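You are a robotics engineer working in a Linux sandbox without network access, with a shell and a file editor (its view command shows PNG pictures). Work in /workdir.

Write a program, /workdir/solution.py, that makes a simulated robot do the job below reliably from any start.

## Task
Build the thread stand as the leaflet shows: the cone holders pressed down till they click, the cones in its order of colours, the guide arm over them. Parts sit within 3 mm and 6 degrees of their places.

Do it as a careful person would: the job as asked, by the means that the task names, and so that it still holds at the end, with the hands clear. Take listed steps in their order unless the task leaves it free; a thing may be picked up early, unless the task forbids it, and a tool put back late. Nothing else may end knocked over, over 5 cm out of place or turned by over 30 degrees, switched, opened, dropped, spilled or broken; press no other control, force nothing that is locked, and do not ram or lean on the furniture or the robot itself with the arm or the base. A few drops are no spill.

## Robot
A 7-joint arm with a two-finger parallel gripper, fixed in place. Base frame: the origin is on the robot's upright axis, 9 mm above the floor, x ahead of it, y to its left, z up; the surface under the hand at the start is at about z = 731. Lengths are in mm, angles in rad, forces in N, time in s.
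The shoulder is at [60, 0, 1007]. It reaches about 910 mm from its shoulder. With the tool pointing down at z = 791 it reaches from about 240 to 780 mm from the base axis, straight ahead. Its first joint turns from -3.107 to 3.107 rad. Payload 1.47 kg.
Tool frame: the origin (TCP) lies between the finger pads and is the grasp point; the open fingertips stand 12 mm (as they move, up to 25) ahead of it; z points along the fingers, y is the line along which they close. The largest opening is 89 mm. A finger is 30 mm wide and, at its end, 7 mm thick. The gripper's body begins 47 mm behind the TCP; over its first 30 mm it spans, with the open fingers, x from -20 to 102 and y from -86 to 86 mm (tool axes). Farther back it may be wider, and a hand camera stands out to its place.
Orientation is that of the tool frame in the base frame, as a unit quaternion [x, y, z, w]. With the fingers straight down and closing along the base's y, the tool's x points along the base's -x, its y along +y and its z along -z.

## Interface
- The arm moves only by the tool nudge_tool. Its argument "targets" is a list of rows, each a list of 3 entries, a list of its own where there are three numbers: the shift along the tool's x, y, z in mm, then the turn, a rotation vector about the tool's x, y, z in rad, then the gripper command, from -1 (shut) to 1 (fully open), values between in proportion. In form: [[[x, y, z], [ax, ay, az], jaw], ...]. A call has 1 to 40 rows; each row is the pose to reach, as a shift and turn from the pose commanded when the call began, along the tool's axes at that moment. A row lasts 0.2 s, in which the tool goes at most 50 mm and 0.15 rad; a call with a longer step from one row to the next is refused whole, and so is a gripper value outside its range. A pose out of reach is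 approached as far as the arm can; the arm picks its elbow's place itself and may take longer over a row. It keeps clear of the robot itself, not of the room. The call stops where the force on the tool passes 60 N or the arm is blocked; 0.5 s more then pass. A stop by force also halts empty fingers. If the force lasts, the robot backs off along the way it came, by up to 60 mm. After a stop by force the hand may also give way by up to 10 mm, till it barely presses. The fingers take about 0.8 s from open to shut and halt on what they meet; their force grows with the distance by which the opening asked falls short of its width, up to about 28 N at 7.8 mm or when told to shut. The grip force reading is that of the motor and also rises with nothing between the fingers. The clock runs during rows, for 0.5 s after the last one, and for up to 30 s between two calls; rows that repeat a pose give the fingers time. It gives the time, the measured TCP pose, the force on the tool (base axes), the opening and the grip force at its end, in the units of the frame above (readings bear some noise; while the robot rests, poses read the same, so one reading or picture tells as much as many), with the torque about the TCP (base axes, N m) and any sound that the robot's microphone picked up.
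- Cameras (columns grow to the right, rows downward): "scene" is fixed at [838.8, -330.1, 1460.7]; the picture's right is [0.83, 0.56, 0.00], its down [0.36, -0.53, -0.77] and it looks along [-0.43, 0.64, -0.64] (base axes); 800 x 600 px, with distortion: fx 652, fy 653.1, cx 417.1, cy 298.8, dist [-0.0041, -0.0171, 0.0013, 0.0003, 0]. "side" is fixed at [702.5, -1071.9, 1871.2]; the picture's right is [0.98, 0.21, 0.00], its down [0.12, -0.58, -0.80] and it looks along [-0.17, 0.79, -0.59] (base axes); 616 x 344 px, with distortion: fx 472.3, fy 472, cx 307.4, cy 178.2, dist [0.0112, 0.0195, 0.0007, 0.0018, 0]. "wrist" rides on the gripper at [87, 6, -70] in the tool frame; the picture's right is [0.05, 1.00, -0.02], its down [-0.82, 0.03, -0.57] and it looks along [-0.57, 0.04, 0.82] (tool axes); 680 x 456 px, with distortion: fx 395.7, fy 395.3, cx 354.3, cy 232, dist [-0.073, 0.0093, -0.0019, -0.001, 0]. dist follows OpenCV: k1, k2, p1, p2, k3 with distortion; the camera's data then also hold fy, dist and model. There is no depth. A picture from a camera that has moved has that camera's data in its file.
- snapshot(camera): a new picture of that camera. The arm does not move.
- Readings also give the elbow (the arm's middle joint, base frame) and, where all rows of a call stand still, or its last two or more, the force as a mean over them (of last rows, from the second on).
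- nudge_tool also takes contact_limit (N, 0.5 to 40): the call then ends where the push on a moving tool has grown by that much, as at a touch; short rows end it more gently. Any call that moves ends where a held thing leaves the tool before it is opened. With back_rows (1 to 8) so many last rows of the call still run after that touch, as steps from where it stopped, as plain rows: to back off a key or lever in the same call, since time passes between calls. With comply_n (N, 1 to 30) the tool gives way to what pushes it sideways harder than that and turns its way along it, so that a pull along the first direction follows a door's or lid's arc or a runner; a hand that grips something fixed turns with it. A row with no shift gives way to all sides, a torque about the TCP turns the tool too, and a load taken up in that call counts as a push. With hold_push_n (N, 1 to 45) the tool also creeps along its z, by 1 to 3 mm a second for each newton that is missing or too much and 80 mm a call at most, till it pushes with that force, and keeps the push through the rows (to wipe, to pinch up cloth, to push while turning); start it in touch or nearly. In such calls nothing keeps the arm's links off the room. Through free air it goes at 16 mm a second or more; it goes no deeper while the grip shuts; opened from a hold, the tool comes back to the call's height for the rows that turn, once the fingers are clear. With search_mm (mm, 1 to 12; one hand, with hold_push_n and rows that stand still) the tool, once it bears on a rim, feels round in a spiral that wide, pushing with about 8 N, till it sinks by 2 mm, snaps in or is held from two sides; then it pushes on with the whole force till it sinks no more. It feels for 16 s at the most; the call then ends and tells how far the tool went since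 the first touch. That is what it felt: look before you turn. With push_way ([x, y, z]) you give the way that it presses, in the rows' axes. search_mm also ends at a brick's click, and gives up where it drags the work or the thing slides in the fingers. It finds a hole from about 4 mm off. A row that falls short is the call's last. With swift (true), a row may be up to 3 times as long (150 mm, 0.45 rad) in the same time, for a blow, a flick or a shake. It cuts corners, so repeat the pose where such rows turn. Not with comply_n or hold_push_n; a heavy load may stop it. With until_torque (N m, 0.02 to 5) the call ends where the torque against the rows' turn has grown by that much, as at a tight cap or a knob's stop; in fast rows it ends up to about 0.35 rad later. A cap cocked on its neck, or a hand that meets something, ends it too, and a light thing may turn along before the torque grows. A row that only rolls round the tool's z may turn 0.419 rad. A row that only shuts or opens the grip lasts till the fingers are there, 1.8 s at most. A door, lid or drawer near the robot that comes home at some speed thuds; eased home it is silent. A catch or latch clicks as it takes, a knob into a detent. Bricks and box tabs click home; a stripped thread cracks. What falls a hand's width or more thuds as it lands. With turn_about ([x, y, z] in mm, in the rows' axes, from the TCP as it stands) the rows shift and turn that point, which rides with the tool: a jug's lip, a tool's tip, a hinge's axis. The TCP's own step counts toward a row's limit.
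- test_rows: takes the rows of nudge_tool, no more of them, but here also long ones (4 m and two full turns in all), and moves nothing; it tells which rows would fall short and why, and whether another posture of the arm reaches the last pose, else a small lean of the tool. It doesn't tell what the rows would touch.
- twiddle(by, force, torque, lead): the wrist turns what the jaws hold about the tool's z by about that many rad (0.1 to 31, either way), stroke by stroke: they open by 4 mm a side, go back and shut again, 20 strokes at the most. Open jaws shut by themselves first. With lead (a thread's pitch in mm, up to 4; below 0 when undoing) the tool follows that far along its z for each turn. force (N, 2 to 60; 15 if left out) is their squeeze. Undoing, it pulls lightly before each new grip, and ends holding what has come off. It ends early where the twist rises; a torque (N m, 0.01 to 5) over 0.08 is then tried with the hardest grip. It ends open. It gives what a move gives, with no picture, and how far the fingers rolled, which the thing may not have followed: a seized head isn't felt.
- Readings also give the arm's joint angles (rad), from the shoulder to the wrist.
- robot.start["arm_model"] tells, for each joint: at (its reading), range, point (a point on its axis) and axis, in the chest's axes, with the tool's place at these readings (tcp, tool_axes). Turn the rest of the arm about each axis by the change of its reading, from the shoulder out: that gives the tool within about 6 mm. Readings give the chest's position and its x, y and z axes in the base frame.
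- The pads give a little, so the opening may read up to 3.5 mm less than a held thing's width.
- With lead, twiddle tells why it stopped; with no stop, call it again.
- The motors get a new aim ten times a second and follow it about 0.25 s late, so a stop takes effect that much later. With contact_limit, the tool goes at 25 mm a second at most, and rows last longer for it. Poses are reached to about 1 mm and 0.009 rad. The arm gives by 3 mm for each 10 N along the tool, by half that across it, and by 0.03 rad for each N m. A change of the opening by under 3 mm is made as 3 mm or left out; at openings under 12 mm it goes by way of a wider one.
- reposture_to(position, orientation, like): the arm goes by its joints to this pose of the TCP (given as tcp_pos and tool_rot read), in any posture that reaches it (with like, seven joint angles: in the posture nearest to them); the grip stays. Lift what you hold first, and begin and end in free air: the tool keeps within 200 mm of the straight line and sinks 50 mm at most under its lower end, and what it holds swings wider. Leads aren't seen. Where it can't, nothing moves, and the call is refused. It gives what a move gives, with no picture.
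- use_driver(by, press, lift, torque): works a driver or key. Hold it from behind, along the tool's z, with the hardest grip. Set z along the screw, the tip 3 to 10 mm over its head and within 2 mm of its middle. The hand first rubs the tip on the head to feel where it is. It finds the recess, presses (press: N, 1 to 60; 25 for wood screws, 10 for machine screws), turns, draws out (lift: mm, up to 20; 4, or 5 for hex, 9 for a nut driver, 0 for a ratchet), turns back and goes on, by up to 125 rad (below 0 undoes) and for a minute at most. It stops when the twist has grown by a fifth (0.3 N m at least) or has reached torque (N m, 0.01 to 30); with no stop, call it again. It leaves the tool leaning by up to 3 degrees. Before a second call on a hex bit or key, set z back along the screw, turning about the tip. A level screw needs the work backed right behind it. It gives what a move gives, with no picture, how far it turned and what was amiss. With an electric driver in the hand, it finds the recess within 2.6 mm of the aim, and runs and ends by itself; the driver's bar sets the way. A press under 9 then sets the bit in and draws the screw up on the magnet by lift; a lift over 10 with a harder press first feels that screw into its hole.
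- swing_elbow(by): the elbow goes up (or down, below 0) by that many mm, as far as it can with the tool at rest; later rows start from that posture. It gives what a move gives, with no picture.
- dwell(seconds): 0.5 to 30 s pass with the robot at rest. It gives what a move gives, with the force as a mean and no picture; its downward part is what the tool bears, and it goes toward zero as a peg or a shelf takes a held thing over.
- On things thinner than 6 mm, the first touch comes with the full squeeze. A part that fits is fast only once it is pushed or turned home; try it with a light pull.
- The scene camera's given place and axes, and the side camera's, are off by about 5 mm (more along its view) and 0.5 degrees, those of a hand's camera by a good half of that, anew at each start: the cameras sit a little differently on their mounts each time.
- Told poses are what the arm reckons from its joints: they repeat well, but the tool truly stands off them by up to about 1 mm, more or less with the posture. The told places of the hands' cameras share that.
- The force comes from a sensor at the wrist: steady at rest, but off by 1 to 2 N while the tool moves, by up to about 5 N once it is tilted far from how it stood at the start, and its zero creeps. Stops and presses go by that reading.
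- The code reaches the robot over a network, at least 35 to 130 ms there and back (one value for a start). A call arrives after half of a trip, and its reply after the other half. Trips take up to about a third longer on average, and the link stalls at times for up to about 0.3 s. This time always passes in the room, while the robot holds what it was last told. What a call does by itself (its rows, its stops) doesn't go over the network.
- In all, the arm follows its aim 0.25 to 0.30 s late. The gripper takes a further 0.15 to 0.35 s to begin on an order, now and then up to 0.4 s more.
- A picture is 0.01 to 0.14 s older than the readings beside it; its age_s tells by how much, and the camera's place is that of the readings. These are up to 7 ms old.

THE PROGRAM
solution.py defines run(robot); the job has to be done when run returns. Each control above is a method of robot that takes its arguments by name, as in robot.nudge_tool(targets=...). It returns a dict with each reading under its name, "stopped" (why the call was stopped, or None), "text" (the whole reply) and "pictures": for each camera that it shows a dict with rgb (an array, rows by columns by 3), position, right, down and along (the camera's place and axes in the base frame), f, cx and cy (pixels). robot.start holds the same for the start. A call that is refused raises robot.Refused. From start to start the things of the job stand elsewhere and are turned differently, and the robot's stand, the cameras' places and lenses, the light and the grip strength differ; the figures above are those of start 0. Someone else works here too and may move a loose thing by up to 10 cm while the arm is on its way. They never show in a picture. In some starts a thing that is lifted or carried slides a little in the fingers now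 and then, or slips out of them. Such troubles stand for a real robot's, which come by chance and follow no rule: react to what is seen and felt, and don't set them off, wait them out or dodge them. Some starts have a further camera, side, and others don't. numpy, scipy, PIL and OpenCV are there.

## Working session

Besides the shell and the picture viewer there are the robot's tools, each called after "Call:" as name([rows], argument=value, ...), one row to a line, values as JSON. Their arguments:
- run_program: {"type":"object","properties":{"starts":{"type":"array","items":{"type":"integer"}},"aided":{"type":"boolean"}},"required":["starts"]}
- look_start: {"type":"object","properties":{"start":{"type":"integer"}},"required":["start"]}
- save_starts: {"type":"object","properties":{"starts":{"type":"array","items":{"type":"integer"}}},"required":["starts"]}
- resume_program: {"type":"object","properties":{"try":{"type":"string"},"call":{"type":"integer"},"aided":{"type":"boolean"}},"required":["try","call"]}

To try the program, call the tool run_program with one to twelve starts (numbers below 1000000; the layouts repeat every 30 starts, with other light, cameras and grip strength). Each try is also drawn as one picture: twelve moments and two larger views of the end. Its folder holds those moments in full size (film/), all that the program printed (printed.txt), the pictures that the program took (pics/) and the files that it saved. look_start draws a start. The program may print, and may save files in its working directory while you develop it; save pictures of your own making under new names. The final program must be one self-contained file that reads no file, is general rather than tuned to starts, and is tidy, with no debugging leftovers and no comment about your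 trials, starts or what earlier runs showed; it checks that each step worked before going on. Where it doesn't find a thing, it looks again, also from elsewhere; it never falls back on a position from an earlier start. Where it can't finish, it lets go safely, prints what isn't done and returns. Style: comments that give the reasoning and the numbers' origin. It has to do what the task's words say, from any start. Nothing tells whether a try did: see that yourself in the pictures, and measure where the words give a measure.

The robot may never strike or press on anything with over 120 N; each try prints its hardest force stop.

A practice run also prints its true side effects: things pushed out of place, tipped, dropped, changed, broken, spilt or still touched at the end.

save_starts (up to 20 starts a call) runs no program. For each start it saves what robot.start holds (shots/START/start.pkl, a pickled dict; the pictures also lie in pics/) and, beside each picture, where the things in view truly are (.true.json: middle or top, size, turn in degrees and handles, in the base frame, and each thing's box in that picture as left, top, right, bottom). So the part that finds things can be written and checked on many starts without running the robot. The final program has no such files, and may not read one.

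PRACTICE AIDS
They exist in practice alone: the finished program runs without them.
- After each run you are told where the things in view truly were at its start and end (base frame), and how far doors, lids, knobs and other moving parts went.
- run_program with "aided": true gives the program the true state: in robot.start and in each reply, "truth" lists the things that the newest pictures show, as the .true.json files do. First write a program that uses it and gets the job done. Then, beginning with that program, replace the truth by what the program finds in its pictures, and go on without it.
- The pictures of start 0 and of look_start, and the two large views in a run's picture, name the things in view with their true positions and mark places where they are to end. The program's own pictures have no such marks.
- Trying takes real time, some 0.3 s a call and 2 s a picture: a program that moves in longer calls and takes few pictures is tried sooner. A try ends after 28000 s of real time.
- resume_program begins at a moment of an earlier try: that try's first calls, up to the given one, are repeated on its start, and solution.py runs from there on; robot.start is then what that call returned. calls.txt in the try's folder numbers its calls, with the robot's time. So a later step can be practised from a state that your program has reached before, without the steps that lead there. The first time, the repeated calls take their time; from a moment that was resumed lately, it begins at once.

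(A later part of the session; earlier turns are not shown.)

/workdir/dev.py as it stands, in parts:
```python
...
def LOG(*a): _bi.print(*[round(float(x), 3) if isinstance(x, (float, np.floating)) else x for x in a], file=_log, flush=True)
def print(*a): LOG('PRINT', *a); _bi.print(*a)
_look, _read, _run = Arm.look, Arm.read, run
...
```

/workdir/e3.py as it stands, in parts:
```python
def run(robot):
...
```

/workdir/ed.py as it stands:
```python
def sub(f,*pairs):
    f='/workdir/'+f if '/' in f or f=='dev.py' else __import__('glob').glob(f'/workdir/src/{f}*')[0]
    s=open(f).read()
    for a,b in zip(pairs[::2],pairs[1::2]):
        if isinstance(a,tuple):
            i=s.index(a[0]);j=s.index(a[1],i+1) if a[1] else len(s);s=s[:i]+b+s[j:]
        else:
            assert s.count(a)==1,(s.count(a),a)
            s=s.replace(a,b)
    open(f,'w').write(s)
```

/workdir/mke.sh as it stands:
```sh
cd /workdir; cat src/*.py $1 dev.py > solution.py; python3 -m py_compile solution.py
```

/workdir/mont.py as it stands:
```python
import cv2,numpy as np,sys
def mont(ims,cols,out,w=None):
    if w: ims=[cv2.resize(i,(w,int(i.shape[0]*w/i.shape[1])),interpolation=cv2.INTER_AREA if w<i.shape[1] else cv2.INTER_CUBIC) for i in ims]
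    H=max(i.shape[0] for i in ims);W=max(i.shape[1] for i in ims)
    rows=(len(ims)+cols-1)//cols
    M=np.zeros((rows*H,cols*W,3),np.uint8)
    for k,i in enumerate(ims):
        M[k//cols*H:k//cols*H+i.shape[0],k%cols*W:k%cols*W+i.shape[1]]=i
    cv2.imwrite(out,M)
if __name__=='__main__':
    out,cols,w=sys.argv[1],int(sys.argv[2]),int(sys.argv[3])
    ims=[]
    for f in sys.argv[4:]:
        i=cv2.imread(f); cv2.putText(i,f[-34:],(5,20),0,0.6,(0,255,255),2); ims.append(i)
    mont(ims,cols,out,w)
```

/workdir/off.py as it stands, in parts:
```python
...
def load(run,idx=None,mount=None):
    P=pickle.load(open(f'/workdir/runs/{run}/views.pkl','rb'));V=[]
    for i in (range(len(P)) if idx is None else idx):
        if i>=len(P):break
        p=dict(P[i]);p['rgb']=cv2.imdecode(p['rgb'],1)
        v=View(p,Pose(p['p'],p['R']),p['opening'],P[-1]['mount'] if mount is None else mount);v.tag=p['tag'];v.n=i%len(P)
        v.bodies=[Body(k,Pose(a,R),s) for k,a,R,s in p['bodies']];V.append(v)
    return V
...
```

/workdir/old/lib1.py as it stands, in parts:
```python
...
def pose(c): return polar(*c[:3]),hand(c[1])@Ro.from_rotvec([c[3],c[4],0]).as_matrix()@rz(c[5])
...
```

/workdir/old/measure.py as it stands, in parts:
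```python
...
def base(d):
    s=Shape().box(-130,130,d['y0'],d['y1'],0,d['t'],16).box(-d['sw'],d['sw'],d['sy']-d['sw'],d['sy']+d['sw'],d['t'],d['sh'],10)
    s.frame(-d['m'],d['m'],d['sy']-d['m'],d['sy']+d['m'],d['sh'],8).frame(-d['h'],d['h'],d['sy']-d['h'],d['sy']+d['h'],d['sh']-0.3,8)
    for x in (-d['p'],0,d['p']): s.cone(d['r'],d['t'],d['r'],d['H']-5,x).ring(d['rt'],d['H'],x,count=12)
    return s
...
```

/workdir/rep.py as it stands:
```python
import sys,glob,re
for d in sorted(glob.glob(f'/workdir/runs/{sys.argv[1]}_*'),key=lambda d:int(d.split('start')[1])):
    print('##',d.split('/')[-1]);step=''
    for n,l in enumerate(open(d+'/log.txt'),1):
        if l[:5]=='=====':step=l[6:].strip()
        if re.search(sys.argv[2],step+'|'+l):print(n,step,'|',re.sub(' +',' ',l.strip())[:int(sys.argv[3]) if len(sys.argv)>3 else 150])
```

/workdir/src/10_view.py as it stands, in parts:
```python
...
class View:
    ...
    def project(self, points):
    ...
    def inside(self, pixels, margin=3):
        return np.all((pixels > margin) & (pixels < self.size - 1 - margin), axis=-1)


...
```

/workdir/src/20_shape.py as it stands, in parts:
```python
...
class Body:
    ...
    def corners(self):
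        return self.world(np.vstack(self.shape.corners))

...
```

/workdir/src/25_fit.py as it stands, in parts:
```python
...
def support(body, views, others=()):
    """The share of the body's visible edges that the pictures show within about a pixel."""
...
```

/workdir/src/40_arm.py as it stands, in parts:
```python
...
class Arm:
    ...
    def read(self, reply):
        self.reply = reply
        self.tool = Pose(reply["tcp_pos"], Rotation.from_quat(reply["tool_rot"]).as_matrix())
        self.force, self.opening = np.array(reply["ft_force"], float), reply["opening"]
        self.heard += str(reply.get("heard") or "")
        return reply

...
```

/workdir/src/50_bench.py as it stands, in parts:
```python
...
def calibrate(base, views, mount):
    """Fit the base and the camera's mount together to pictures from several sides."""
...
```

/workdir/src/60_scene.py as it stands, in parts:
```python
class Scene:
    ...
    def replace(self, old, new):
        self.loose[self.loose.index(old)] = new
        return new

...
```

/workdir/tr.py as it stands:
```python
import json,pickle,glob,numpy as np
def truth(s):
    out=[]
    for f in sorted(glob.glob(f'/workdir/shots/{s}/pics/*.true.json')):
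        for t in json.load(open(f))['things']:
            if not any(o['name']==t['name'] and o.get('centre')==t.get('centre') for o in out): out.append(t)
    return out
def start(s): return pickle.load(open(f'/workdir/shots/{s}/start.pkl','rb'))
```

Call:
resume_program(try="014_start9", call=76, aided=true)

```text
start 9: the program crashed; ended at 150 s after 1 calls; force stops 0; side effects: the hand isn't clear of ts pad0; picture: runs/015_start9/film.png
truly, at the start (base frame, mm): spool dish middle [589.0, 172.0, 749.0], turned 135.0 degrees; spool cushion middle [663.0, 211.0, 749.0], turned 157.0 degrees; gold topstitch cone middle [312.0, -418.0, 796.0], turned 30.0 degrees; spool dish middle [720.0, 279.0, 749.0], turned -131.0 degrees; spool cushion middle [427.0, -97.0, 749.0], turned -29.0 degrees; rust topstitch cone middle [583.0, -378.0, 796.0], turned 58.0 degrees; spool dish middle [486.0, -21.0, 749.0], turned -149.0 degrees; spool cushion middle [871.0, 192.0, 749.0], turned 78.0 degrees; navy topstitch cone middle [396.0, -205.0, 796.0], turned 55.0 degrees; square mast middle [447.0, -426.0, 872.0], turned 165.0 degrees; thread guide arm middle [679.0, 15.0, 759.0], turned -16.0 degrees; cone holder middle [218.0, -376.0, 764.0], turned -146.0 degrees; cone holder middle [544.0, -563.0, 764.0], turned -103.0 degrees; cone holder middle [327.0, -286.0, 764.0], turned -123.0 degrees; thread stand base middle [529.0, -219.0, 789.0], turned -122.0 degrees
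truly, at the end (base frame, mm): spool dish middle [510.0, -208.0, 763.0], turned -5.0 degrees; spool cushion middle [663.0, 211.0, 749.0], turned 157.0 degrees; gold topstitch cone middle [312.0, -418.0, 796.0], turned 30.0 degrees; spool dish middle [465.0, -282.0, 763.0], turned 84.0 degrees; spool cushion middle [427.0, -97.0, 749.0], turned -29.0 degrees; rust topstitch cone middle [583.0, -378.0, 796.0], turned 58.0 degrees; spool dish middle [557.0, -135.0, 763.0], turned 93.0 degrees; spool cushion middle [871.0, 192.0, 749.0], turned 78.0 degrees; navy topstitch cone middle [396.0, -205.0, 796.0], turned 55.0 degrees; square mast middle [447.0, -426.0, 872.0], turned 165.0 degrees; thread guide arm middle [679.0, 15.0, 759.0], turned -16.0 degrees; cone holder middle [218.0, -376.0, 764.0], turned -146.0 degrees; cone holder middle [544.0, -563.0, 764.0], turned -103.0 degrees; cone holder middle [327.0, -286.0, 764.0], turned -123.0 degrees
Traceback (most recent call last):
  File "solution.py", line 1781, in run
    try: _run(robot)
         ~~~~^^^^^^^
  File "solution.py", line 1738, in run
    c=where(); W=c['size'][0]; off=home.p-np.array(c['centre']); LOG(c,off)
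  File "solution.py", line 1737, in where
    return min(c,key=lambda t:norm(np.array(t['centre'])-r['tcp_pos']))
  File "solution.py", line 1737, in <lambda>
    return min(c,key=lambda t:norm(np.array(t['centre'])-r['tcp_pos']))
                                                         ~^^^^^^^^^^^
KeyError: 'tcp_pos'
```

```bash
cd /workdir && sed -i "s/-r\['tcp_pos'\]/-arm.tool.p/" e3.py && python3 - <<'EOF'
from ed import sub
sub('dev.py',"    try: _run(robot)\n","    try: _run(robot)\n    except Exception as e: LOG('CRASH', _tb.format_exc()); _bi.print('CRASH', repr(e)[:150])\n")
EOF
sh mke.sh e3.py
```

```text
(no output)
```

Call:
resume_program(try="014_start9", call=76, aided=true)

```text
start 9: the program ran to its end; ended at 356 s after 172 calls; force stops 0; side effects: none; picture: runs/016_start9/film.png
truly, at the start (base frame, mm): spool dish middle [589.0, 172.0, 749.0], turned 135.0 degrees; spool cushion middle [663.0, 211.0, 749.0], turned 157.0 degrees; gold topstitch cone middle [312.0, -418.0, 796.0], turned 30.0 degrees; spool dish middle [720.0, 279.0, 749.0], turned -131.0 degrees; spool cushion middle [427.0, -97.0, 749.0], turned -29.0 degrees; rust topstitch cone middle [583.0, -378.0, 796.0], turned 58.0 degrees; spool dish middle [486.0, -21.0, 749.0], turned -149.0 degrees; spool cushion middle [871.0, 192.0, 749.0], turned 78.0 degrees; navy topstitch cone middle [396.0, -205.0, 796.0], turned 55.0 degrees; square mast middle [447.0, -426.0, 872.0], turned 165.0 degrees; thread guide arm middle [679.0, 15.0, 759.0], turned -16.0 degrees; cone holder middle [218.0, -376.0, 764.0], turned -146.0 degrees; cone holder middle [544.0, -563.0, 764.0], turned -103.0 degrees; cone holder middle [327.0, -286.0, 764.0], turned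 -123.0 degrees; thread stand base middle [529.0, -219.0, 789.0], turned -122.0 degrees
truly, at the end (base frame, mm): spool dish middle [510.0, -208.0, 763.0], turned -5.0 degrees; spool cushion middle [634.0, 226.0, 749.0], turned 154.0 degrees; gold topstitch cone middle [312.0, -418.0, 796.0], turned 30.0 degrees; spool dish middle [465.0, -282.0, 763.0], turned 84.0 degrees; spool cushion middle [427.0, -97.0, 749.0], turned -29.0 degrees; rust topstitch cone middle [583.0, -378.0, 796.0], turned 58.0 degrees; spool dish middle [557.0, -135.0, 763.0], turned 93.0 degrees; spool cushion middle [871.0, 192.0, 749.0], turned 78.0 degrees; navy topstitch cone middle [396.0, -205.0, 796.0], turned 55.0 degrees; square mast middle [447.0, -426.0, 872.0], turned 165.0 degrees; thread guide arm middle [679.0, 15.0, 759.0], turned -16.0 degrees; cone holder middle [218.0, -376.0, 764.0], turned -146.0 degrees; cone holder middle [544.0, -563.0, 764.0], turned -103.0 degrees; cone holder middle [327.0, -286.0, 764.0], turned -123.0 degrees
```

```bash
cd /workdir && cat runs/016_start9/log.txt | cut -c1-400
```

```text
{'name': 'spool cushion', 'centre': [663.0, 211.0, 749.0], 'size': [50.0, 50.0, 10.0], 'yaw': 157.0, 'tilt': 0, 'foot_top_z': [744.0, 753.0]} [ 3.2 -1.4 19.5]
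d8 42.0/1.5 | 42.4/1.4 42.4/0.6 42.0/1.0 42.0/1.5 42.4/1.0 42.4/1.6 [-0.1  1.2 -4.3]
stopped in row 2: the held thing left the tool; the commanded pose is now the measured one
s8 48.7/0.0 45.6/1.6 42.0/3.4! | 41.2/1.6 41.6/1.3 41.6/2.0 42.0/2.6 40.3/0.1! 40.3/0.1 [-10.    3.4 -20.1]
s11 48.3/0.1 45.1/1.8 39.9/15.0! 37.2/2.0 | 36.8/1.8 37.2/1.9 37.2/2.6 37.2/2.3 37.2/2.6 37.2/1.8 [ 1.6  0.9 -4.5]
d6 44.1/2.0 | 44.3/1.8 44.1/1.4 44.1/0.9 43.3/0.1! 43.3/0.0 43.3/0.1 [-14.6   0.9 -20.1]
d8 42.8/1.6! | 42.8/2.6 42.8/0.9 42.4/1.5 42.8/2.0 42.0/0.0 42.0/0.0 [ 11.8   1.9 -19.1]
s8 48.7/0.0 44.7/2.6 41.6/2.4 | 41.6/1.9 42.0/2.6 41.6/2.5 41.6/2.7 40.3/0.0! 40.3/0.1 [ -7.2   1.2 -19.5]
s11 48.3/0.0 44.7/1.2 42.0/2.1 39.3/3.2! | 38.9/2.4 39.3/1.7 38.9/2.2 39.3/1.8 38.9/2.3 38.9/2.5 [ 1.8  1.5 -4.9]
d6 44.7/2.5 | 44.7/2.6 44.3/2.0 44.7/1.4 43.7/0.0! 43.7/0.0 43.7/0.0 [-13.2   1.2 -19.5]
d8 42.4/1.3 | 42.8/2.2 42.4/2.6 42.8/2.6 41.6/0.0! 41.6/0.1 41.6/0.1 [ 16.    0.1 -19.8]
s8 48.7/0.1 44.7/1.3 41.2/2.4 | 41.2/2.5 41.2/2.4 41.6/2.7 41.2/2.2 40.3/0.0! 40.3/0.1 [ -9.7   2.  -19.4]
s11 49.1/0.1 45.1/0.5 42.8/6.7! 38.0/2.4 | 38.0/1.9 38.4/2.4 38.0/1.2 38.4/2.2 38.4/2.4 38.4/1.6 [ 0.5  1.  -4.4]
d6 45.1/2.0! | 44.3/2.0 44.7/2.2 44.7/2.1 44.7/1.7 44.1/0.0 44.1/0.0 [ -2.4   1.  -19.3]
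real 173.413 cpu 0.813
```

```bash
cd /workdir && grep -nE "PRINT|=====|SIGHT (mast|rest|dish)|ANEW|share|MEASURE (rest|dish)|STOCK (rest|dish)" runs/014_start23/log.txt | sed 's/  */ /g' | cut -c1-150 | head -90
```

```text
15:STOCK rest [(0.74, [703.0, 71.0]), (0.47, [352.0, 648.0]), (0.47, [334.0, 371.0])]
18:STOCK dish [(0.97, [347.0, 642.0]), (0.97, [339.0, 221.0]), (0.95, [326.0, 379.0])]
36:STOCK rest [(0.74, [702.0, 70.0]), (0.47, [350.0, 648.0]), (0.46, [344.0, 228.0])]
39:STOCK dish [(0.97, [348.0, 638.0]), (0.97, [340.0, 219.0]), (0.94, [327.0, 377.0])]
44:MEASURE rest [701.07 73.29 769.02] [-0.61 3.51 0. ] 0.578
49:MEASURE dish [346.55 638.52 756.75] [-1.3 0.2 0. ] 0.606
50:MEASURE dish [337.8 221.06 756.75] [-2.16 1.82 0. ] 0.616
51:MEASURE dish [324.45 378.23 756.75] [-2.39 1.63 0. ] 0.659
64:===== dish -1
68:SIGHT dish [325.29 378.08 751.43] [ 0.85 -0.16 0. ] yaw 0.0 tilt 0.0 sup 0.841 col 0.987
74:SIGHT dish [325.98 378.6 751.43] [0.69 0.52 0. ] yaw 0.0 tilt 0.0 sup 0.35 col 0.957
75:PRINT dish: the picture no longer shows the dish where it was
89:ANEW dish (array([324.67, 378.16, 756.75]), 0.0)
93:SIGHT dish [325.36 377.92 751.43] [ 0.68 -0.24 0. ] yaw 0.0 tilt 0.0 sup 0.855 col 0.986
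99:SIGHT dish [326.1 378.65 751.43] [0.74 0.72 0. ] yaw 0.0 tilt 0.0 sup 0.335 col 0.957
100:PRINT dish: the picture no longer shows the dish where it was
113:ANEW dish (array([325.32, 377.98, 756.75]), 0.0)
117:SIGHT dish [325.17 378.01 751.43] [-0.15 0.03 0. ] yaw 0.0 tilt 0.0 sup 0.867 col 0.986
123:SIGHT dish [325.62 378.63 751.43] [0.45 0.62 0. ] yaw 0.0 tilt 0.0 sup 0.345 col 0.957
124:PRINT dish: the picture no longer shows the dish where it was
138:ANEW dish (array([324.37, 378.11, 751.79]), 0.07295001629848206)
142:SIGHT dish [346.78 640.19 751.43] [0.22 1.67 0. ] yaw 0.0 tilt 0.0 sup 0.884 col 0.98
148:SIGHT dish [346.79 640.8 751.43] [0.01 0.61 0. ] yaw 0.0 tilt 0.0 sup 0.348 col 0.964
149:PRINT dish: the picture no longer shows the dish where it was
162:ANEW dish (array([346.14, 640.21, 752.08]), 0.04954479098113355)
166:SIGHT dish [326.36 374.21 746.18] [ 1.86 -3.53 -0.3 ] yaw 0.9 tilt 0.037 sup 0.677 col 0.965
172:SIGHT dish [322.36 370.21 746.18] [-4. -4. 0.] yaw 0.9 tilt 0.037 sup 0.0 col None
173:PRINT dish: the picture no longer shows the dish where it was
182:ANEW dish None
195: share gold [0.5227075, 0.66797876, 0.73927534, None, None]
196: share rust [0.6937967, 0.5950257, 0.5485292, 0.7342826, None]
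197: share navy [0.56850654, 0.36879957, 0.4787384, 0.64625996, None]
204:ANEW dish (array([324.43, 378.41, 756.75]), 0.0)
209:SIGHT dish [325.27 378.35 751.43] [ 0.84 -0.07 0. ] yaw 0.0 tilt 0.0 sup 0.851 col 0.986
216:SIGHT dish [327.2 380.05 751.43] [1.93 1.71 0. ] yaw 0.0 tilt 0.0 sup 0.416 col 0.974
234:===== dish 0
239:SIGHT dish [337.15 220.92 751.43] [-0.65 -0.14 0. ] yaw 0.0 tilt 0.0 sup 0.844 col 0.986
245:SIGHT dish [337.7 223.89 751.43] [0.56 2.96 0. ] yaw 0.0 tilt 0.0 sup 0.363 col 0.964
261:===== dish 1
265:SIGHT dish [350.13 638.96 746.76] [ 3.75 -1.16 0. ] yaw -0.108 tilt 0.05 sup 0.714 col 0.967
272:SIGHT dish [346.13 634.96 746.76] [-4. -4. 0.] yaw -0.108 tilt 0.05 sup 0.0 col None
273:PRINT dish: the picture no longer shows the dish where it was
286:ANEW dish (array([344.54, 640.48, 756.75]), 0.0)
290:SIGHT dish [346.71 640.2 751.43] [ 2.17 -0.28 0. ] yaw 0.0 tilt 0.0 sup 0.88 col 0.979
296:SIGHT dish [347.94 641.87 751.43] [1.24 1.67 0. ] yaw 0.0 tilt 0.0 sup 0.45 col 0.98
333:===== cushion -1
359:===== cushion 0
385:===== cushion 1
423:===== holder -1
465:===== holder 0
498:===== holder 1
551:===== gold -1
578:===== rust 0
605:===== navy 1
632:===== mast 0
636:SIGHT rest [701.8 71.5 751.43] [ 0.73 -1.79 0. ] yaw 80.216 tilt 0.0 sup 0.775 col 0.993
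637:SIGHT mast [699.89 69.76 759.11] [-1.8 -0.02 -0.02] yaw 63.835 tilt 0.032 sup 0.308 col None
638:PRINT mast: the picture no longer shows the mast where it was
651:SIGHT rest [701.95 71.37 751.43] [ 0.14 -0.13 0. ] yaw 80.478 tilt 0.0 sup 0.748 col 0.99
652:SIGHT mast [702.9 69.42 759.15] [ 1.1 -2.08 0.02] yaw 73.739 tilt 0.042 sup 0.191 col None
653:PRINT mast: the picture no longer shows the mast where it was
665:SIGHT rest [702.32 71.36 751.43] [ 0.37 -0. 0. ] yaw 80.28 tilt 0.0 sup 0.739 col 0.996
666:SIGHT mast [703.18 70.19 759.17] [ 1.23 -1.18 0.04] yaw 72.038 tilt 0.043 sup 0.206 col None
667:PRINT mast: the picture no longer shows the mast where it was
679:SIGHT rest [702.16 71.53 751.43] [-0.16 0.17 0. ] yaw 80.413 tilt 0.0 sup 0.73 col 0.995
680:SIGHT mast [700.08 71.33 759.16] [-2.24 -0.03 0.02] yaw 69.521 tilt 0.031 sup 0.19 col None
681:PRINT mast: the picture no longer shows the mast where it was
693:SIGHT rest [701.83 71.32 751.43] [-0.33 -0.21 0. ] yaw 80.415 tilt 0.0 sup 0.737 col 0.994
694:SIGHT mast [699.79 70.32 759.14] [-2.36 -1.2 0.01] yaw 72.911 tilt 0.034 sup 0.194 col None
695:PRINT mast: the picture no longer shows the mast where it was
707:SIGHT rest [701.62 71.57 751.43] [-0.21 0.25 0. ] yaw 80.25 tilt 0.0 sup 0.73 col 0.994
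708:SIGHT mast [701.58 73.58 759.14] [-0.25 2.26 0.01] yaw 61.169 tilt 0.038 sup 0.192 col None
709:PRINT mast: the picture no longer shows the mast where it was
721:SIGHT rest [701.8 71.5 751.43] [ 0.19 -0.07 0. ] yaw 80.278 tilt 0.0 sup 0.749 col 0.992
722:SIGHT mast [699.74 70.51 759.22] [-1.87 -1.06 0.09] yaw 70.884 tilt 0.035 sup 0.217 col None
723:PRINT mast: the picture no longer shows the mast where it was
735:SIGHT rest [702.03 71.24 751.43] [ 0.22 -0.26 0. ] yaw 80.279 tilt 0.0 sup 0.747 col 0.996
736:SIGHT mast [699.96 73.26 759.21] [-1.84 1.76 0.08] yaw 63.375 tilt 0.036 sup 0.219 col None
737:PRINT mast: the picture no longer shows the mast where it was
749:SIGHT rest [702.04 70.84 751.43] [ 0.02 -0.4 0. ] yaw 80.446 tilt 0.0 sup 0.751 col 0.991
750:SIGHT mast [700.01 70.64 759.14] [-2.02 -0.6 0.01] yaw 70.646 tilt 0.033 sup 0.19 col None
751:PRINT mast: the picture no longer shows the mast where it was
763:SIGHT rest [701.69 71.34 751.43] [-0.36 0.5 0. ] yaw 80.532 tilt 0.0 sup 0.745 col 0.994
764:SIGHT mast [700.63 73.26 759.14] [-1.42 2.42 0.01] yaw 70.878 tilt 0.037 sup 0.194 col None
765:PRINT mast: the picture no longer shows the mast where it was
```

```bash
cd /workdir && sed -n '66,74p;633,636p;640,646p' runs/014_start23/log.txt | grep -E "VIEW|GRASP"; python3 - <<'EOF'
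from tr import *
for s in (23,9,20,1):
    print(s,[(t['name'],t['centre'],t['size'],t['yaw'],t['tilt']) for t in truth(s) if 'mast' in t['name'] or 'rest' in t['name']])
print(set(t['name'] for s in range(30) for t in truth(s)))
EOF
sed -i '2i LOG=lambda *a: print(*[round(float(x),3) if isinstance(x,float) else x for x in a]); REC=lambda *a: None' off.py
```

```text
  VIEW 11 pick<mount
GRASP dish [461.81   0.96 773.83   0.     0.     0.  ] 0.0
  VIEW 12 pick<mount
  VIEW 94 pick<mount
  VIEW 95 look_round<seek<recover<mount
23 [('square mast', [709.0, 100.0, 880.0], [14.0, 14.0, 247.0], 64.0, 0)]
9 [('square mast', [447.0, -426.0, 872.0], [14.0, 14.0, 242.0], 165.0, 0)]
20 [('square mast', [632.0, 243.0, 875.0], [13.0, 13.0, 236.0], 125.0, 0), ('mast rest', [632.0, 243.0, 767.0], [76.0, 76.0, 34.0], -55.0, 0)]
1 [('square mast', [670.0, 251.0, 864.0], [14.0, 14.0, 244.0], -171.0, 0)]
{'thread guide arm', 'gold topstitch cone', 'cone holder', 'spool cushion', 'thread stand leaflet', 'navy topstitch cone', 'mast rest', 'square mast', 'thread stand base', 'spool dish', 'rust topstitch cone'}
```

```bash
cd /workdir && python3 off.py 014_start23 "[12,94,95,96]" 2 1300
```

```text
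(no output)
```

View /workdir/v/a.png

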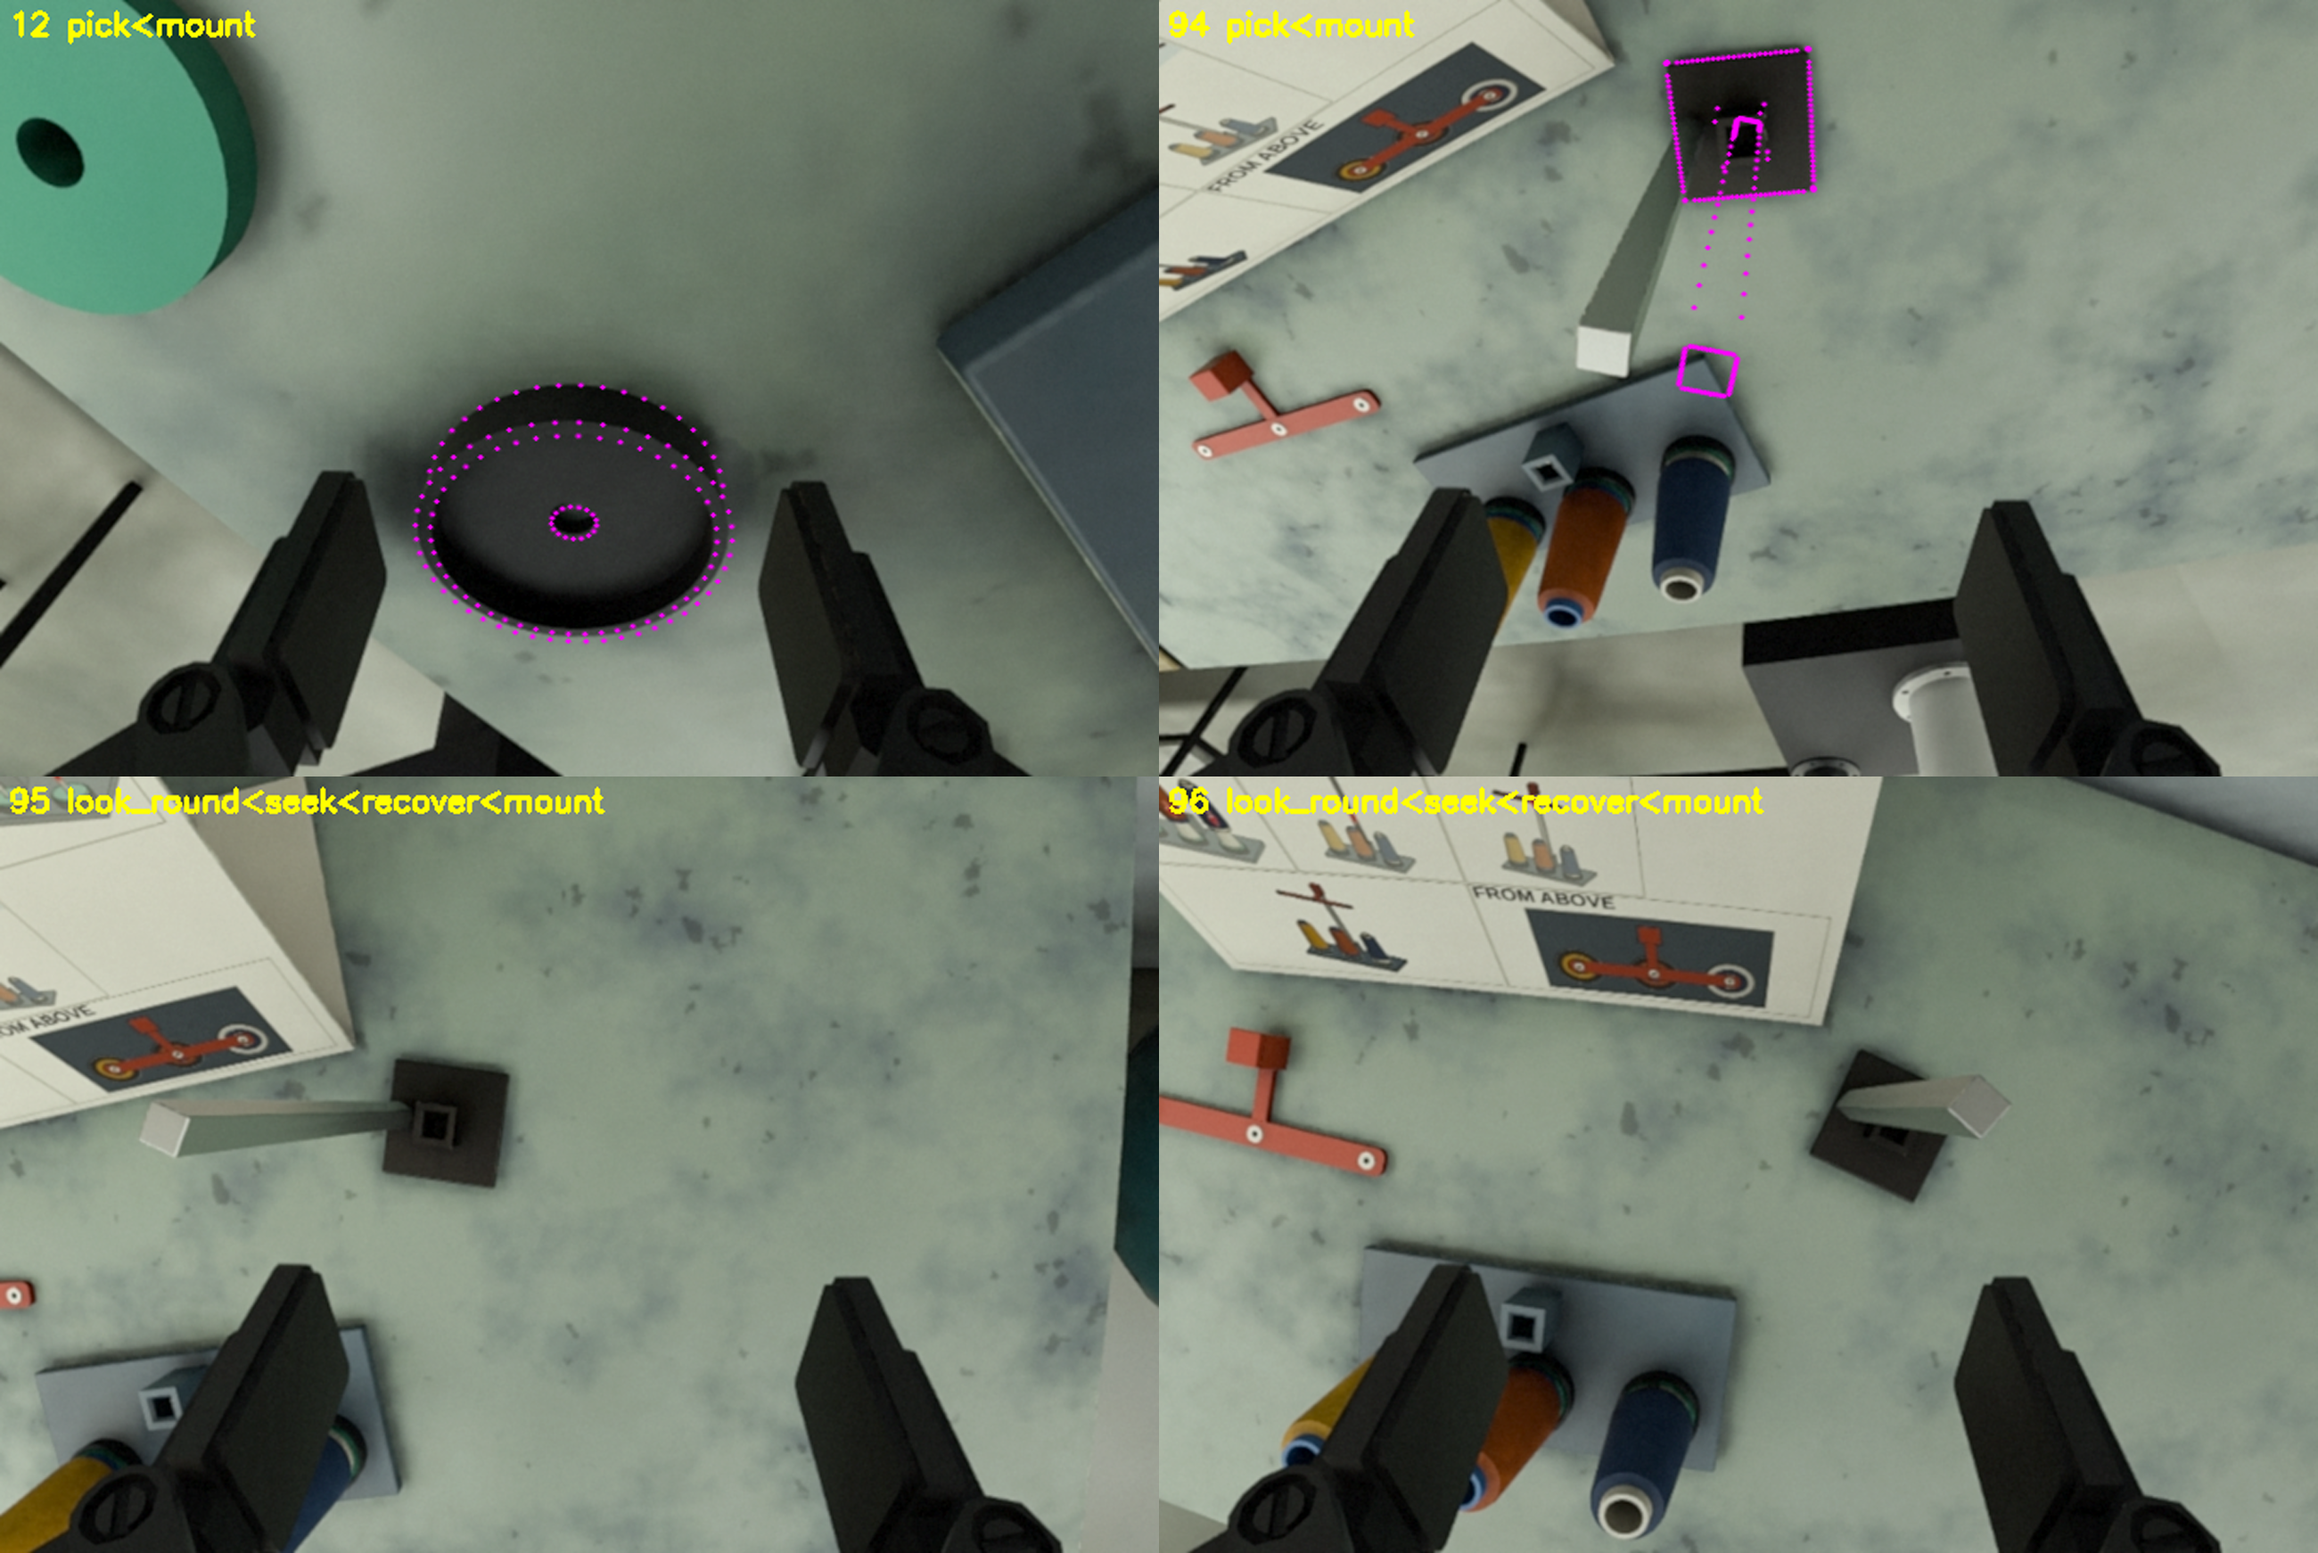

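```bash
cd /workdir && python3 - <<'EOF'
from tr import *
for s in range(40):
    T=truth(s); g=lambda n:[t for t in T if t['name']==n]
    m,r=g('square mast'),g('mast rest')
    sz=lambda n,i:(g(n)[0]['size'][i] if g(n) else 0)
    b=sz('thread stand base',0)/260 or 1
    print(s, 'base %.3f'%b, 'dish %.3f cush %.3f hold %.3f cone %.3f mast %.3f guide %.3f'%(sz('spool dish',0)/57.4/b,sz('spool cushion',0)/49.8/b,sz('cone holder',2)/40.4/b,sz('gold topstitch cone',2)/104/b,sz('square mast',2)/241/b,max(sz('thread guide arm',0),sz('thread guide arm',1))/196.4/b), (np.array(m[0]['centre'])-r[0]['centre'])[:2] if m and r else '', m and m[0]['foot_top_z'][0]-g('thread stand base')[0]['foot_top_z'][0], g('thread stand base')[0]['foot_top_z'][0])
EOF
grep -h CALIB runs/01[14]*/log.txt; ls -d runs/01[14]*
```

```text
0 base 0.985 dish 1.009 cush 0.999 hold 1.006 cone 1.006 mast 0.999 guide 1.003  7.0 731.0
CALIB [393.46 343.5  735.39] 1.011 [0.87 0.84 0.84 0.83] [-2.57  0.99 -2.15  0.   -0.01  0.01]
CALIB [443.1  273.57 747.35] 1.004 [0.85 0.83 0.81 0.76] [ 2.96  0.12  0.39  0.   -0.    0.  ]
CALIB [459.17 357.74 751.3 ] 0.979 [0.88 0.84 0.84 0.8 ] [ 0.44  0.53 -2.81  0.01  0.   -0.  ]
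CALIB [377.95 442.91 732.51] 1.056 [0.87 0.81 0.84 0.85] [-0.99 -0.51 -4.31  0.    0.    0.  ]
CALIB [459.19 357.65 751.24] 0.979 [0.87 0.83 0.83 0.79] [ 0.28  0.65 -2.75  0.01  0.   -0.  ]
CALIB [459.9  252.14 751.43] 1.014 [0.78 0.77 0.78 0.69] [ 0.51 -0.29 -4.08 -0.    0.   -0.  ]
CALIB [ 511.52 -209.17  744.39] 1.009 [0.85 0.79 0.82 0.74] [-0.21 -2.42  0.53  0.   -0.   -0.01]
runs/011_start1
runs/011_start2
runs/011_start20
runs/014_start10
runs/014_start20
runs/014_start23
runs/014_start9Traceback (most recent call last):
  File "<stdin>", line 7, in <module>
IndexError: list index out of range
```

```bash
cd /workdir && python3 - <<'EOF'
from tr import *
for s in range(40):
    T=truth(s); g=lambda n:[t for t in T if t['name']==n]
    m,r=g('square mast'),g('mast rest')
    sz=lambda n,i:(g(n)[0]['size'][i] if g(n) else 0)
    z=min(t['foot_top_z'][0] for t in T if 'foot_top_z' in t)
    print(s, '%.2f | %.2f %.2f %.2f %.2f %.2f %.2f %.2f'%(sz('thread stand base',0)/260,sz('spool dish',0)/57.4,sz('spool cushion',0)/49.8,sz('cone holder',2)/40.4,sz('gold topstitch cone',2)/104,sz('square mast',2)/241,max(sz('thread guide arm',0),sz('thread guide arm',1))/196.4,sz('mast rest',0)/77), (np.array(m[0]['centre'])-r[0]['centre'])[:2] if m and r else '', m and m[0]['foot_top_z'][0]-z, z)
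EOF
```

```text
0 0.98 | 0.99 0.98 0.99 0.99 0.98 0.99 0.00  7.0 731.0
1 0.00 | 1.01 1.00 1.01 1.02 1.01 1.01 0.00  8.0 734.0
2 1.01 | 1.01 1.00 1.01 1.01 1.01 1.01 0.00  8.0 746.0
3 1.09 | 1.10 1.08 1.09 1.10 1.09 1.09 0.00  8.0 749.0
4 0.97 | 0.98 0.96 0.97 0.97 0.97 0.97 0.00  7.0 736.0
5 1.00 | 0.99 1.00 0.99 1.00 1.00 1.00 0.00  8.0 740.0
6 0.00 | 1.06 1.06 1.06 1.06 1.06 1.06 1.06 [-23. -10.] 8.0 738.0
7 1.05 | 1.05 1.04 1.04 1.05 1.05 1.05 0.00  8.0 745.0
8 0.00 | 0.99 0.98 0.99 0.99 0.99 0.99 0.00  8.0 734.0
9 1.00 | 1.01 1.00 1.01 1.00 1.00 1.00 0.00  7.0 744.0
10 1.07 | 1.08 1.06 1.06 1.07 1.07 1.07 0.00  8.0 730.0
11 1.08 | 1.08 1.06 1.06 1.08 1.07 1.07 0.00  9.0 732.0
12 0.98 | 0.99 0.98 0.99 0.98 0.98 0.99 0.00  7.0 739.0
13 0.00 | 0.96 0.96 0.97 0.96 0.96 0.96 0.00  7.0 734.0
14 0.98 | 0.98 0.96 0.97 0.97 0.98 0.98 0.00  7.0 748.0
15 1.06 | 1.06 1.06 1.06 1.06 1.06 1.06 1.06 [0. 0.] 8.0 734.0
16 0.98 | 0.98 0.98 0.99 0.98 0.98 0.98 0.97 [0. 0.] 7.0 734.0
17 1.02 | 1.03 1.02 1.01 1.02 1.02 1.02 1.03 [0. 0.] 7.0 748.0
18 0.96 | 0.96 0.96 0.97 0.96 0.96 0.96 0.96 [-21.   7.] 8.0 736.0
19 1.07 | 1.06 1.06 1.06 1.07 1.07 1.07 0.00  9.0 737.0
20 0.98 | 0.98 0.98 0.99 0.98 0.98 0.98 0.99 [0. 0.] 7.0 750.0
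21 0.00 | 1.05 1.04 1.04 1.05 1.05 1.05 0.00  8.0 745.0
22 1.03 | 1.03 1.02 1.04 1.03 1.03 1.03 1.03 [0. 0.] 8.0 745.0
23 1.03 | 1.03 1.02 1.04 1.03 1.02 1.03 0.00  8.0 748.0
24 0.00 | 0.99 0.98 0.99 0.99 1.00 0.99 0.00  8.0 738.0
25 1.00 | 0.99 1.00 0.99 1.00 1.00 1.00 1.00 [-17.  18.] 8.0 734.0
26 1.04 | 1.05 1.04 1.04 1.04 1.04 1.04 0.00  8.0 737.0
27 0.98 | 0.98 0.96 0.97 0.97 0.98 0.98 0.00  7.0 733.0
28 0.96 | 0.96 0.96 0.97 0.96 0.96 0.96 0.00  7.0 736.0
29 0.00 | 1.06 1.06 1.06 1.06 1.06 1.06 0.00  8.0 735.0
30 0.98 | 0.99 0.98 0.99 0.99 0.98 0.99 0.00  7.0 731.0
31 0.00 | 1.01 1.00 1.01 1.02 1.01 1.01 0.00  8.0 734.0
32 0.00 | 1.01 1.00 1.01 1.01 1.01 1.01 0.00  8.0 746.0
33 1.09 | 1.10 1.08 1.09 1.10 1.09 1.09 1.09 [0. 0.] 8.0 749.0
34 0.00 | 0.98 0.96 0.97 0.97 0.97 0.97 0.00  7.0 736.0
35 1.00 | 0.99 1.00 0.99 1.00 1.00 1.00 0.00  8.0 740.0
36 0.00 | 1.06 1.06 1.06 1.06 1.06 1.06 0.00  8.0 738.0
37 1.05 | 1.05 1.04 1.04 1.05 1.05 1.05 0.00  8.0 745.0
38 0.99 | 0.99 0.98 0.99 0.99 0.99 0.99 0.99 [ -5. -22.] 8.0 734.0
39 1.00 | 1.01 1.00 1.01 1.00 1.00 1.00 0.00  7.0 744.0
```

```bash
cd /workdir && python3 rep.py 014 'RIM' 60 | awk '/##/{print} !/##/{c[$2]++} END{for(k in c)print k,c[k]}'; grep -c RIM runs/014_start23/log.txt; cat > t4.py <<'EOF'
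from off import *
import re,multiprocessing as mp
def one(run):
    st=int(run.split('start')[1]);T=truth(st);g=lambda n:[t for t in T if t['name']==n]
    ts=np.mean([g('square mast')[0]['size'][2]/241,max(g('thread guide arm')[0]['size'])/196.4]+[t['size'][0]/260 for t in g('thread stand base')[:1]]);tz=min(t['foot_top_z'][0] for t in T if 'foot_top_z' in t)
    V=load(run,range(9));base=[b for b in V[0].bodies if b.kind=='base'][0]
    out=f'{run} true {tz} {ts:.3f} | was {base.pose.p[2]-tz:.1f} {base.scale-ts:.3f}'
    far=[v for v in V[:5] if v.inside(v.project(base.corners())).mean()>0.7]
    m=pickle.load(open(f'runs/{run}/views.pkl','rb'))[-1]['mount'].copy()
    b=calibrate(base,V[5:]+far,m)
    out+=f' | all {b.pose.p[2]-tz:.1f} {b.scale-ts:.3f} {m[:3]} {m[3:]*1000} {np.array([support(b,[v]) for v in V[5:]+far])}'
    return out
for o in mp.Pool(7).map(one,['011_start1','011_start2','011_start20','014_start10','014_start23','014_start9','006_start0','006_start3','006_start4']):print(o)
EOF
python3 t4.py; nproc
```

```text
## 014_start9
## 014_start10
## 014_start20
## 014_start23
dish 2
holder 3
cushion 34
5
2multiprocessing.pool.RemoteTraceback: 
"""
Traceback (most recent call last):
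  File "/workdir/t4.py", line 6, in one
    V=load(run,range(9));base=[b for b in V[0].bodies if b.kind=='base'][0]
                              ~~~~~~~~~~~~~~~~~~~~~~~~~~~~~~~~~~~~~~~~~~^^^
IndexError: list index out of range
"""

The above exception was the direct cause of the following exception:

Traceback (most recent call last):
  File "/workdir/t4.py", line 13, in <module>
    for o in mp.Pool(7).map(one,['011_start1','011_start2','011_start20','014_start10','014_start23','014_start9','006_start0','006_start3','006_start4']):print(o)
             ~~~~~~~~~~~~~~^^^^^^^^^^^^^^^^^^^^^^^^^^^^^^^^^^^^^^^^^^^^^^^^^^^^^^^^^^^^^^^^^^^^^^^^^^^^^^^^^^^^^^^^^^^^^^^^^^^^^^^^^^^^^^^^^^^^^^^^^^^^^^^
IndexError: list index out of range
```

```bash
cd /workdir && python3 - <<'EOF'
s=open('t4.py').read()
s=s.replace("V=load(run,range(9));base=[b for b in V[0].bodies if b.kind=='base'][0]","V=load(run,range(16));base=[b for v in V for b in v.bodies if b.kind=='base'][0];V=V[:9]")
s=s.replace(",'006_start0','006_start3','006_start4'","").replace("Pool(7)","Pool(2)")
open('t4.py','w').write(s)
EOF
python3 t4.py 2>&1 | tail -8 | cut -c1-250
```

```text
011_start1 true 734.0 1.013 | was 1.4 -0.002 | all 1.5 -0.004 [-3.84  1.07 -1.69] [-0.38  0.28 -5.56] [0.59 0.84 0.82 0.82 0.8  0.76 0.73 0.84]
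011_start2 true 746.0 1.008 | was 1.4 -0.004 | all 0.3 0.001 [ 1.62 -0.05 -0.17] [3.53 3.37 0.58] [0.77 0.82 0.77 0.78 0.69 0.79 0.74 0.81 0.87]
011_start20 true 750.0 0.981 | was 1.3 -0.002 | all 1.4 -0.002 [-0.08  0.62 -2.59] [5.99 2.84 2.09] [0.87 0.83 0.82 0.81 0.8  0.72 0.76 0.79 0.8 ]
014_start10 true 730.0 1.073 | was 2.5 -0.017 | all -0.2 -0.003 [-1.49 -1.31 -5.77] [3.79 5.07 0.82] [0.86 0.82 0.82 0.84 0.81 0.77 0.74 0.74 0.78]
014_start23 true 748.0 1.027 | was 3.4 -0.013 | all 1.5 -0.002 [ 0.08 -0.84 -5.3 ] [-2.35  2.28 -0.38] [0.78 0.78 0.76 0.69 0.74 0.77 0.64 0.64 0.79]
014_start9 true 744.0 1.004 | was 0.4 0.006 | all 0.9 0.000 [-0.28 -3.34  1.56] [-2.61 -0.32 -3.09] [0.81 0.74 0.8  0.73 0.69 0.69 0.71 0.73]
```

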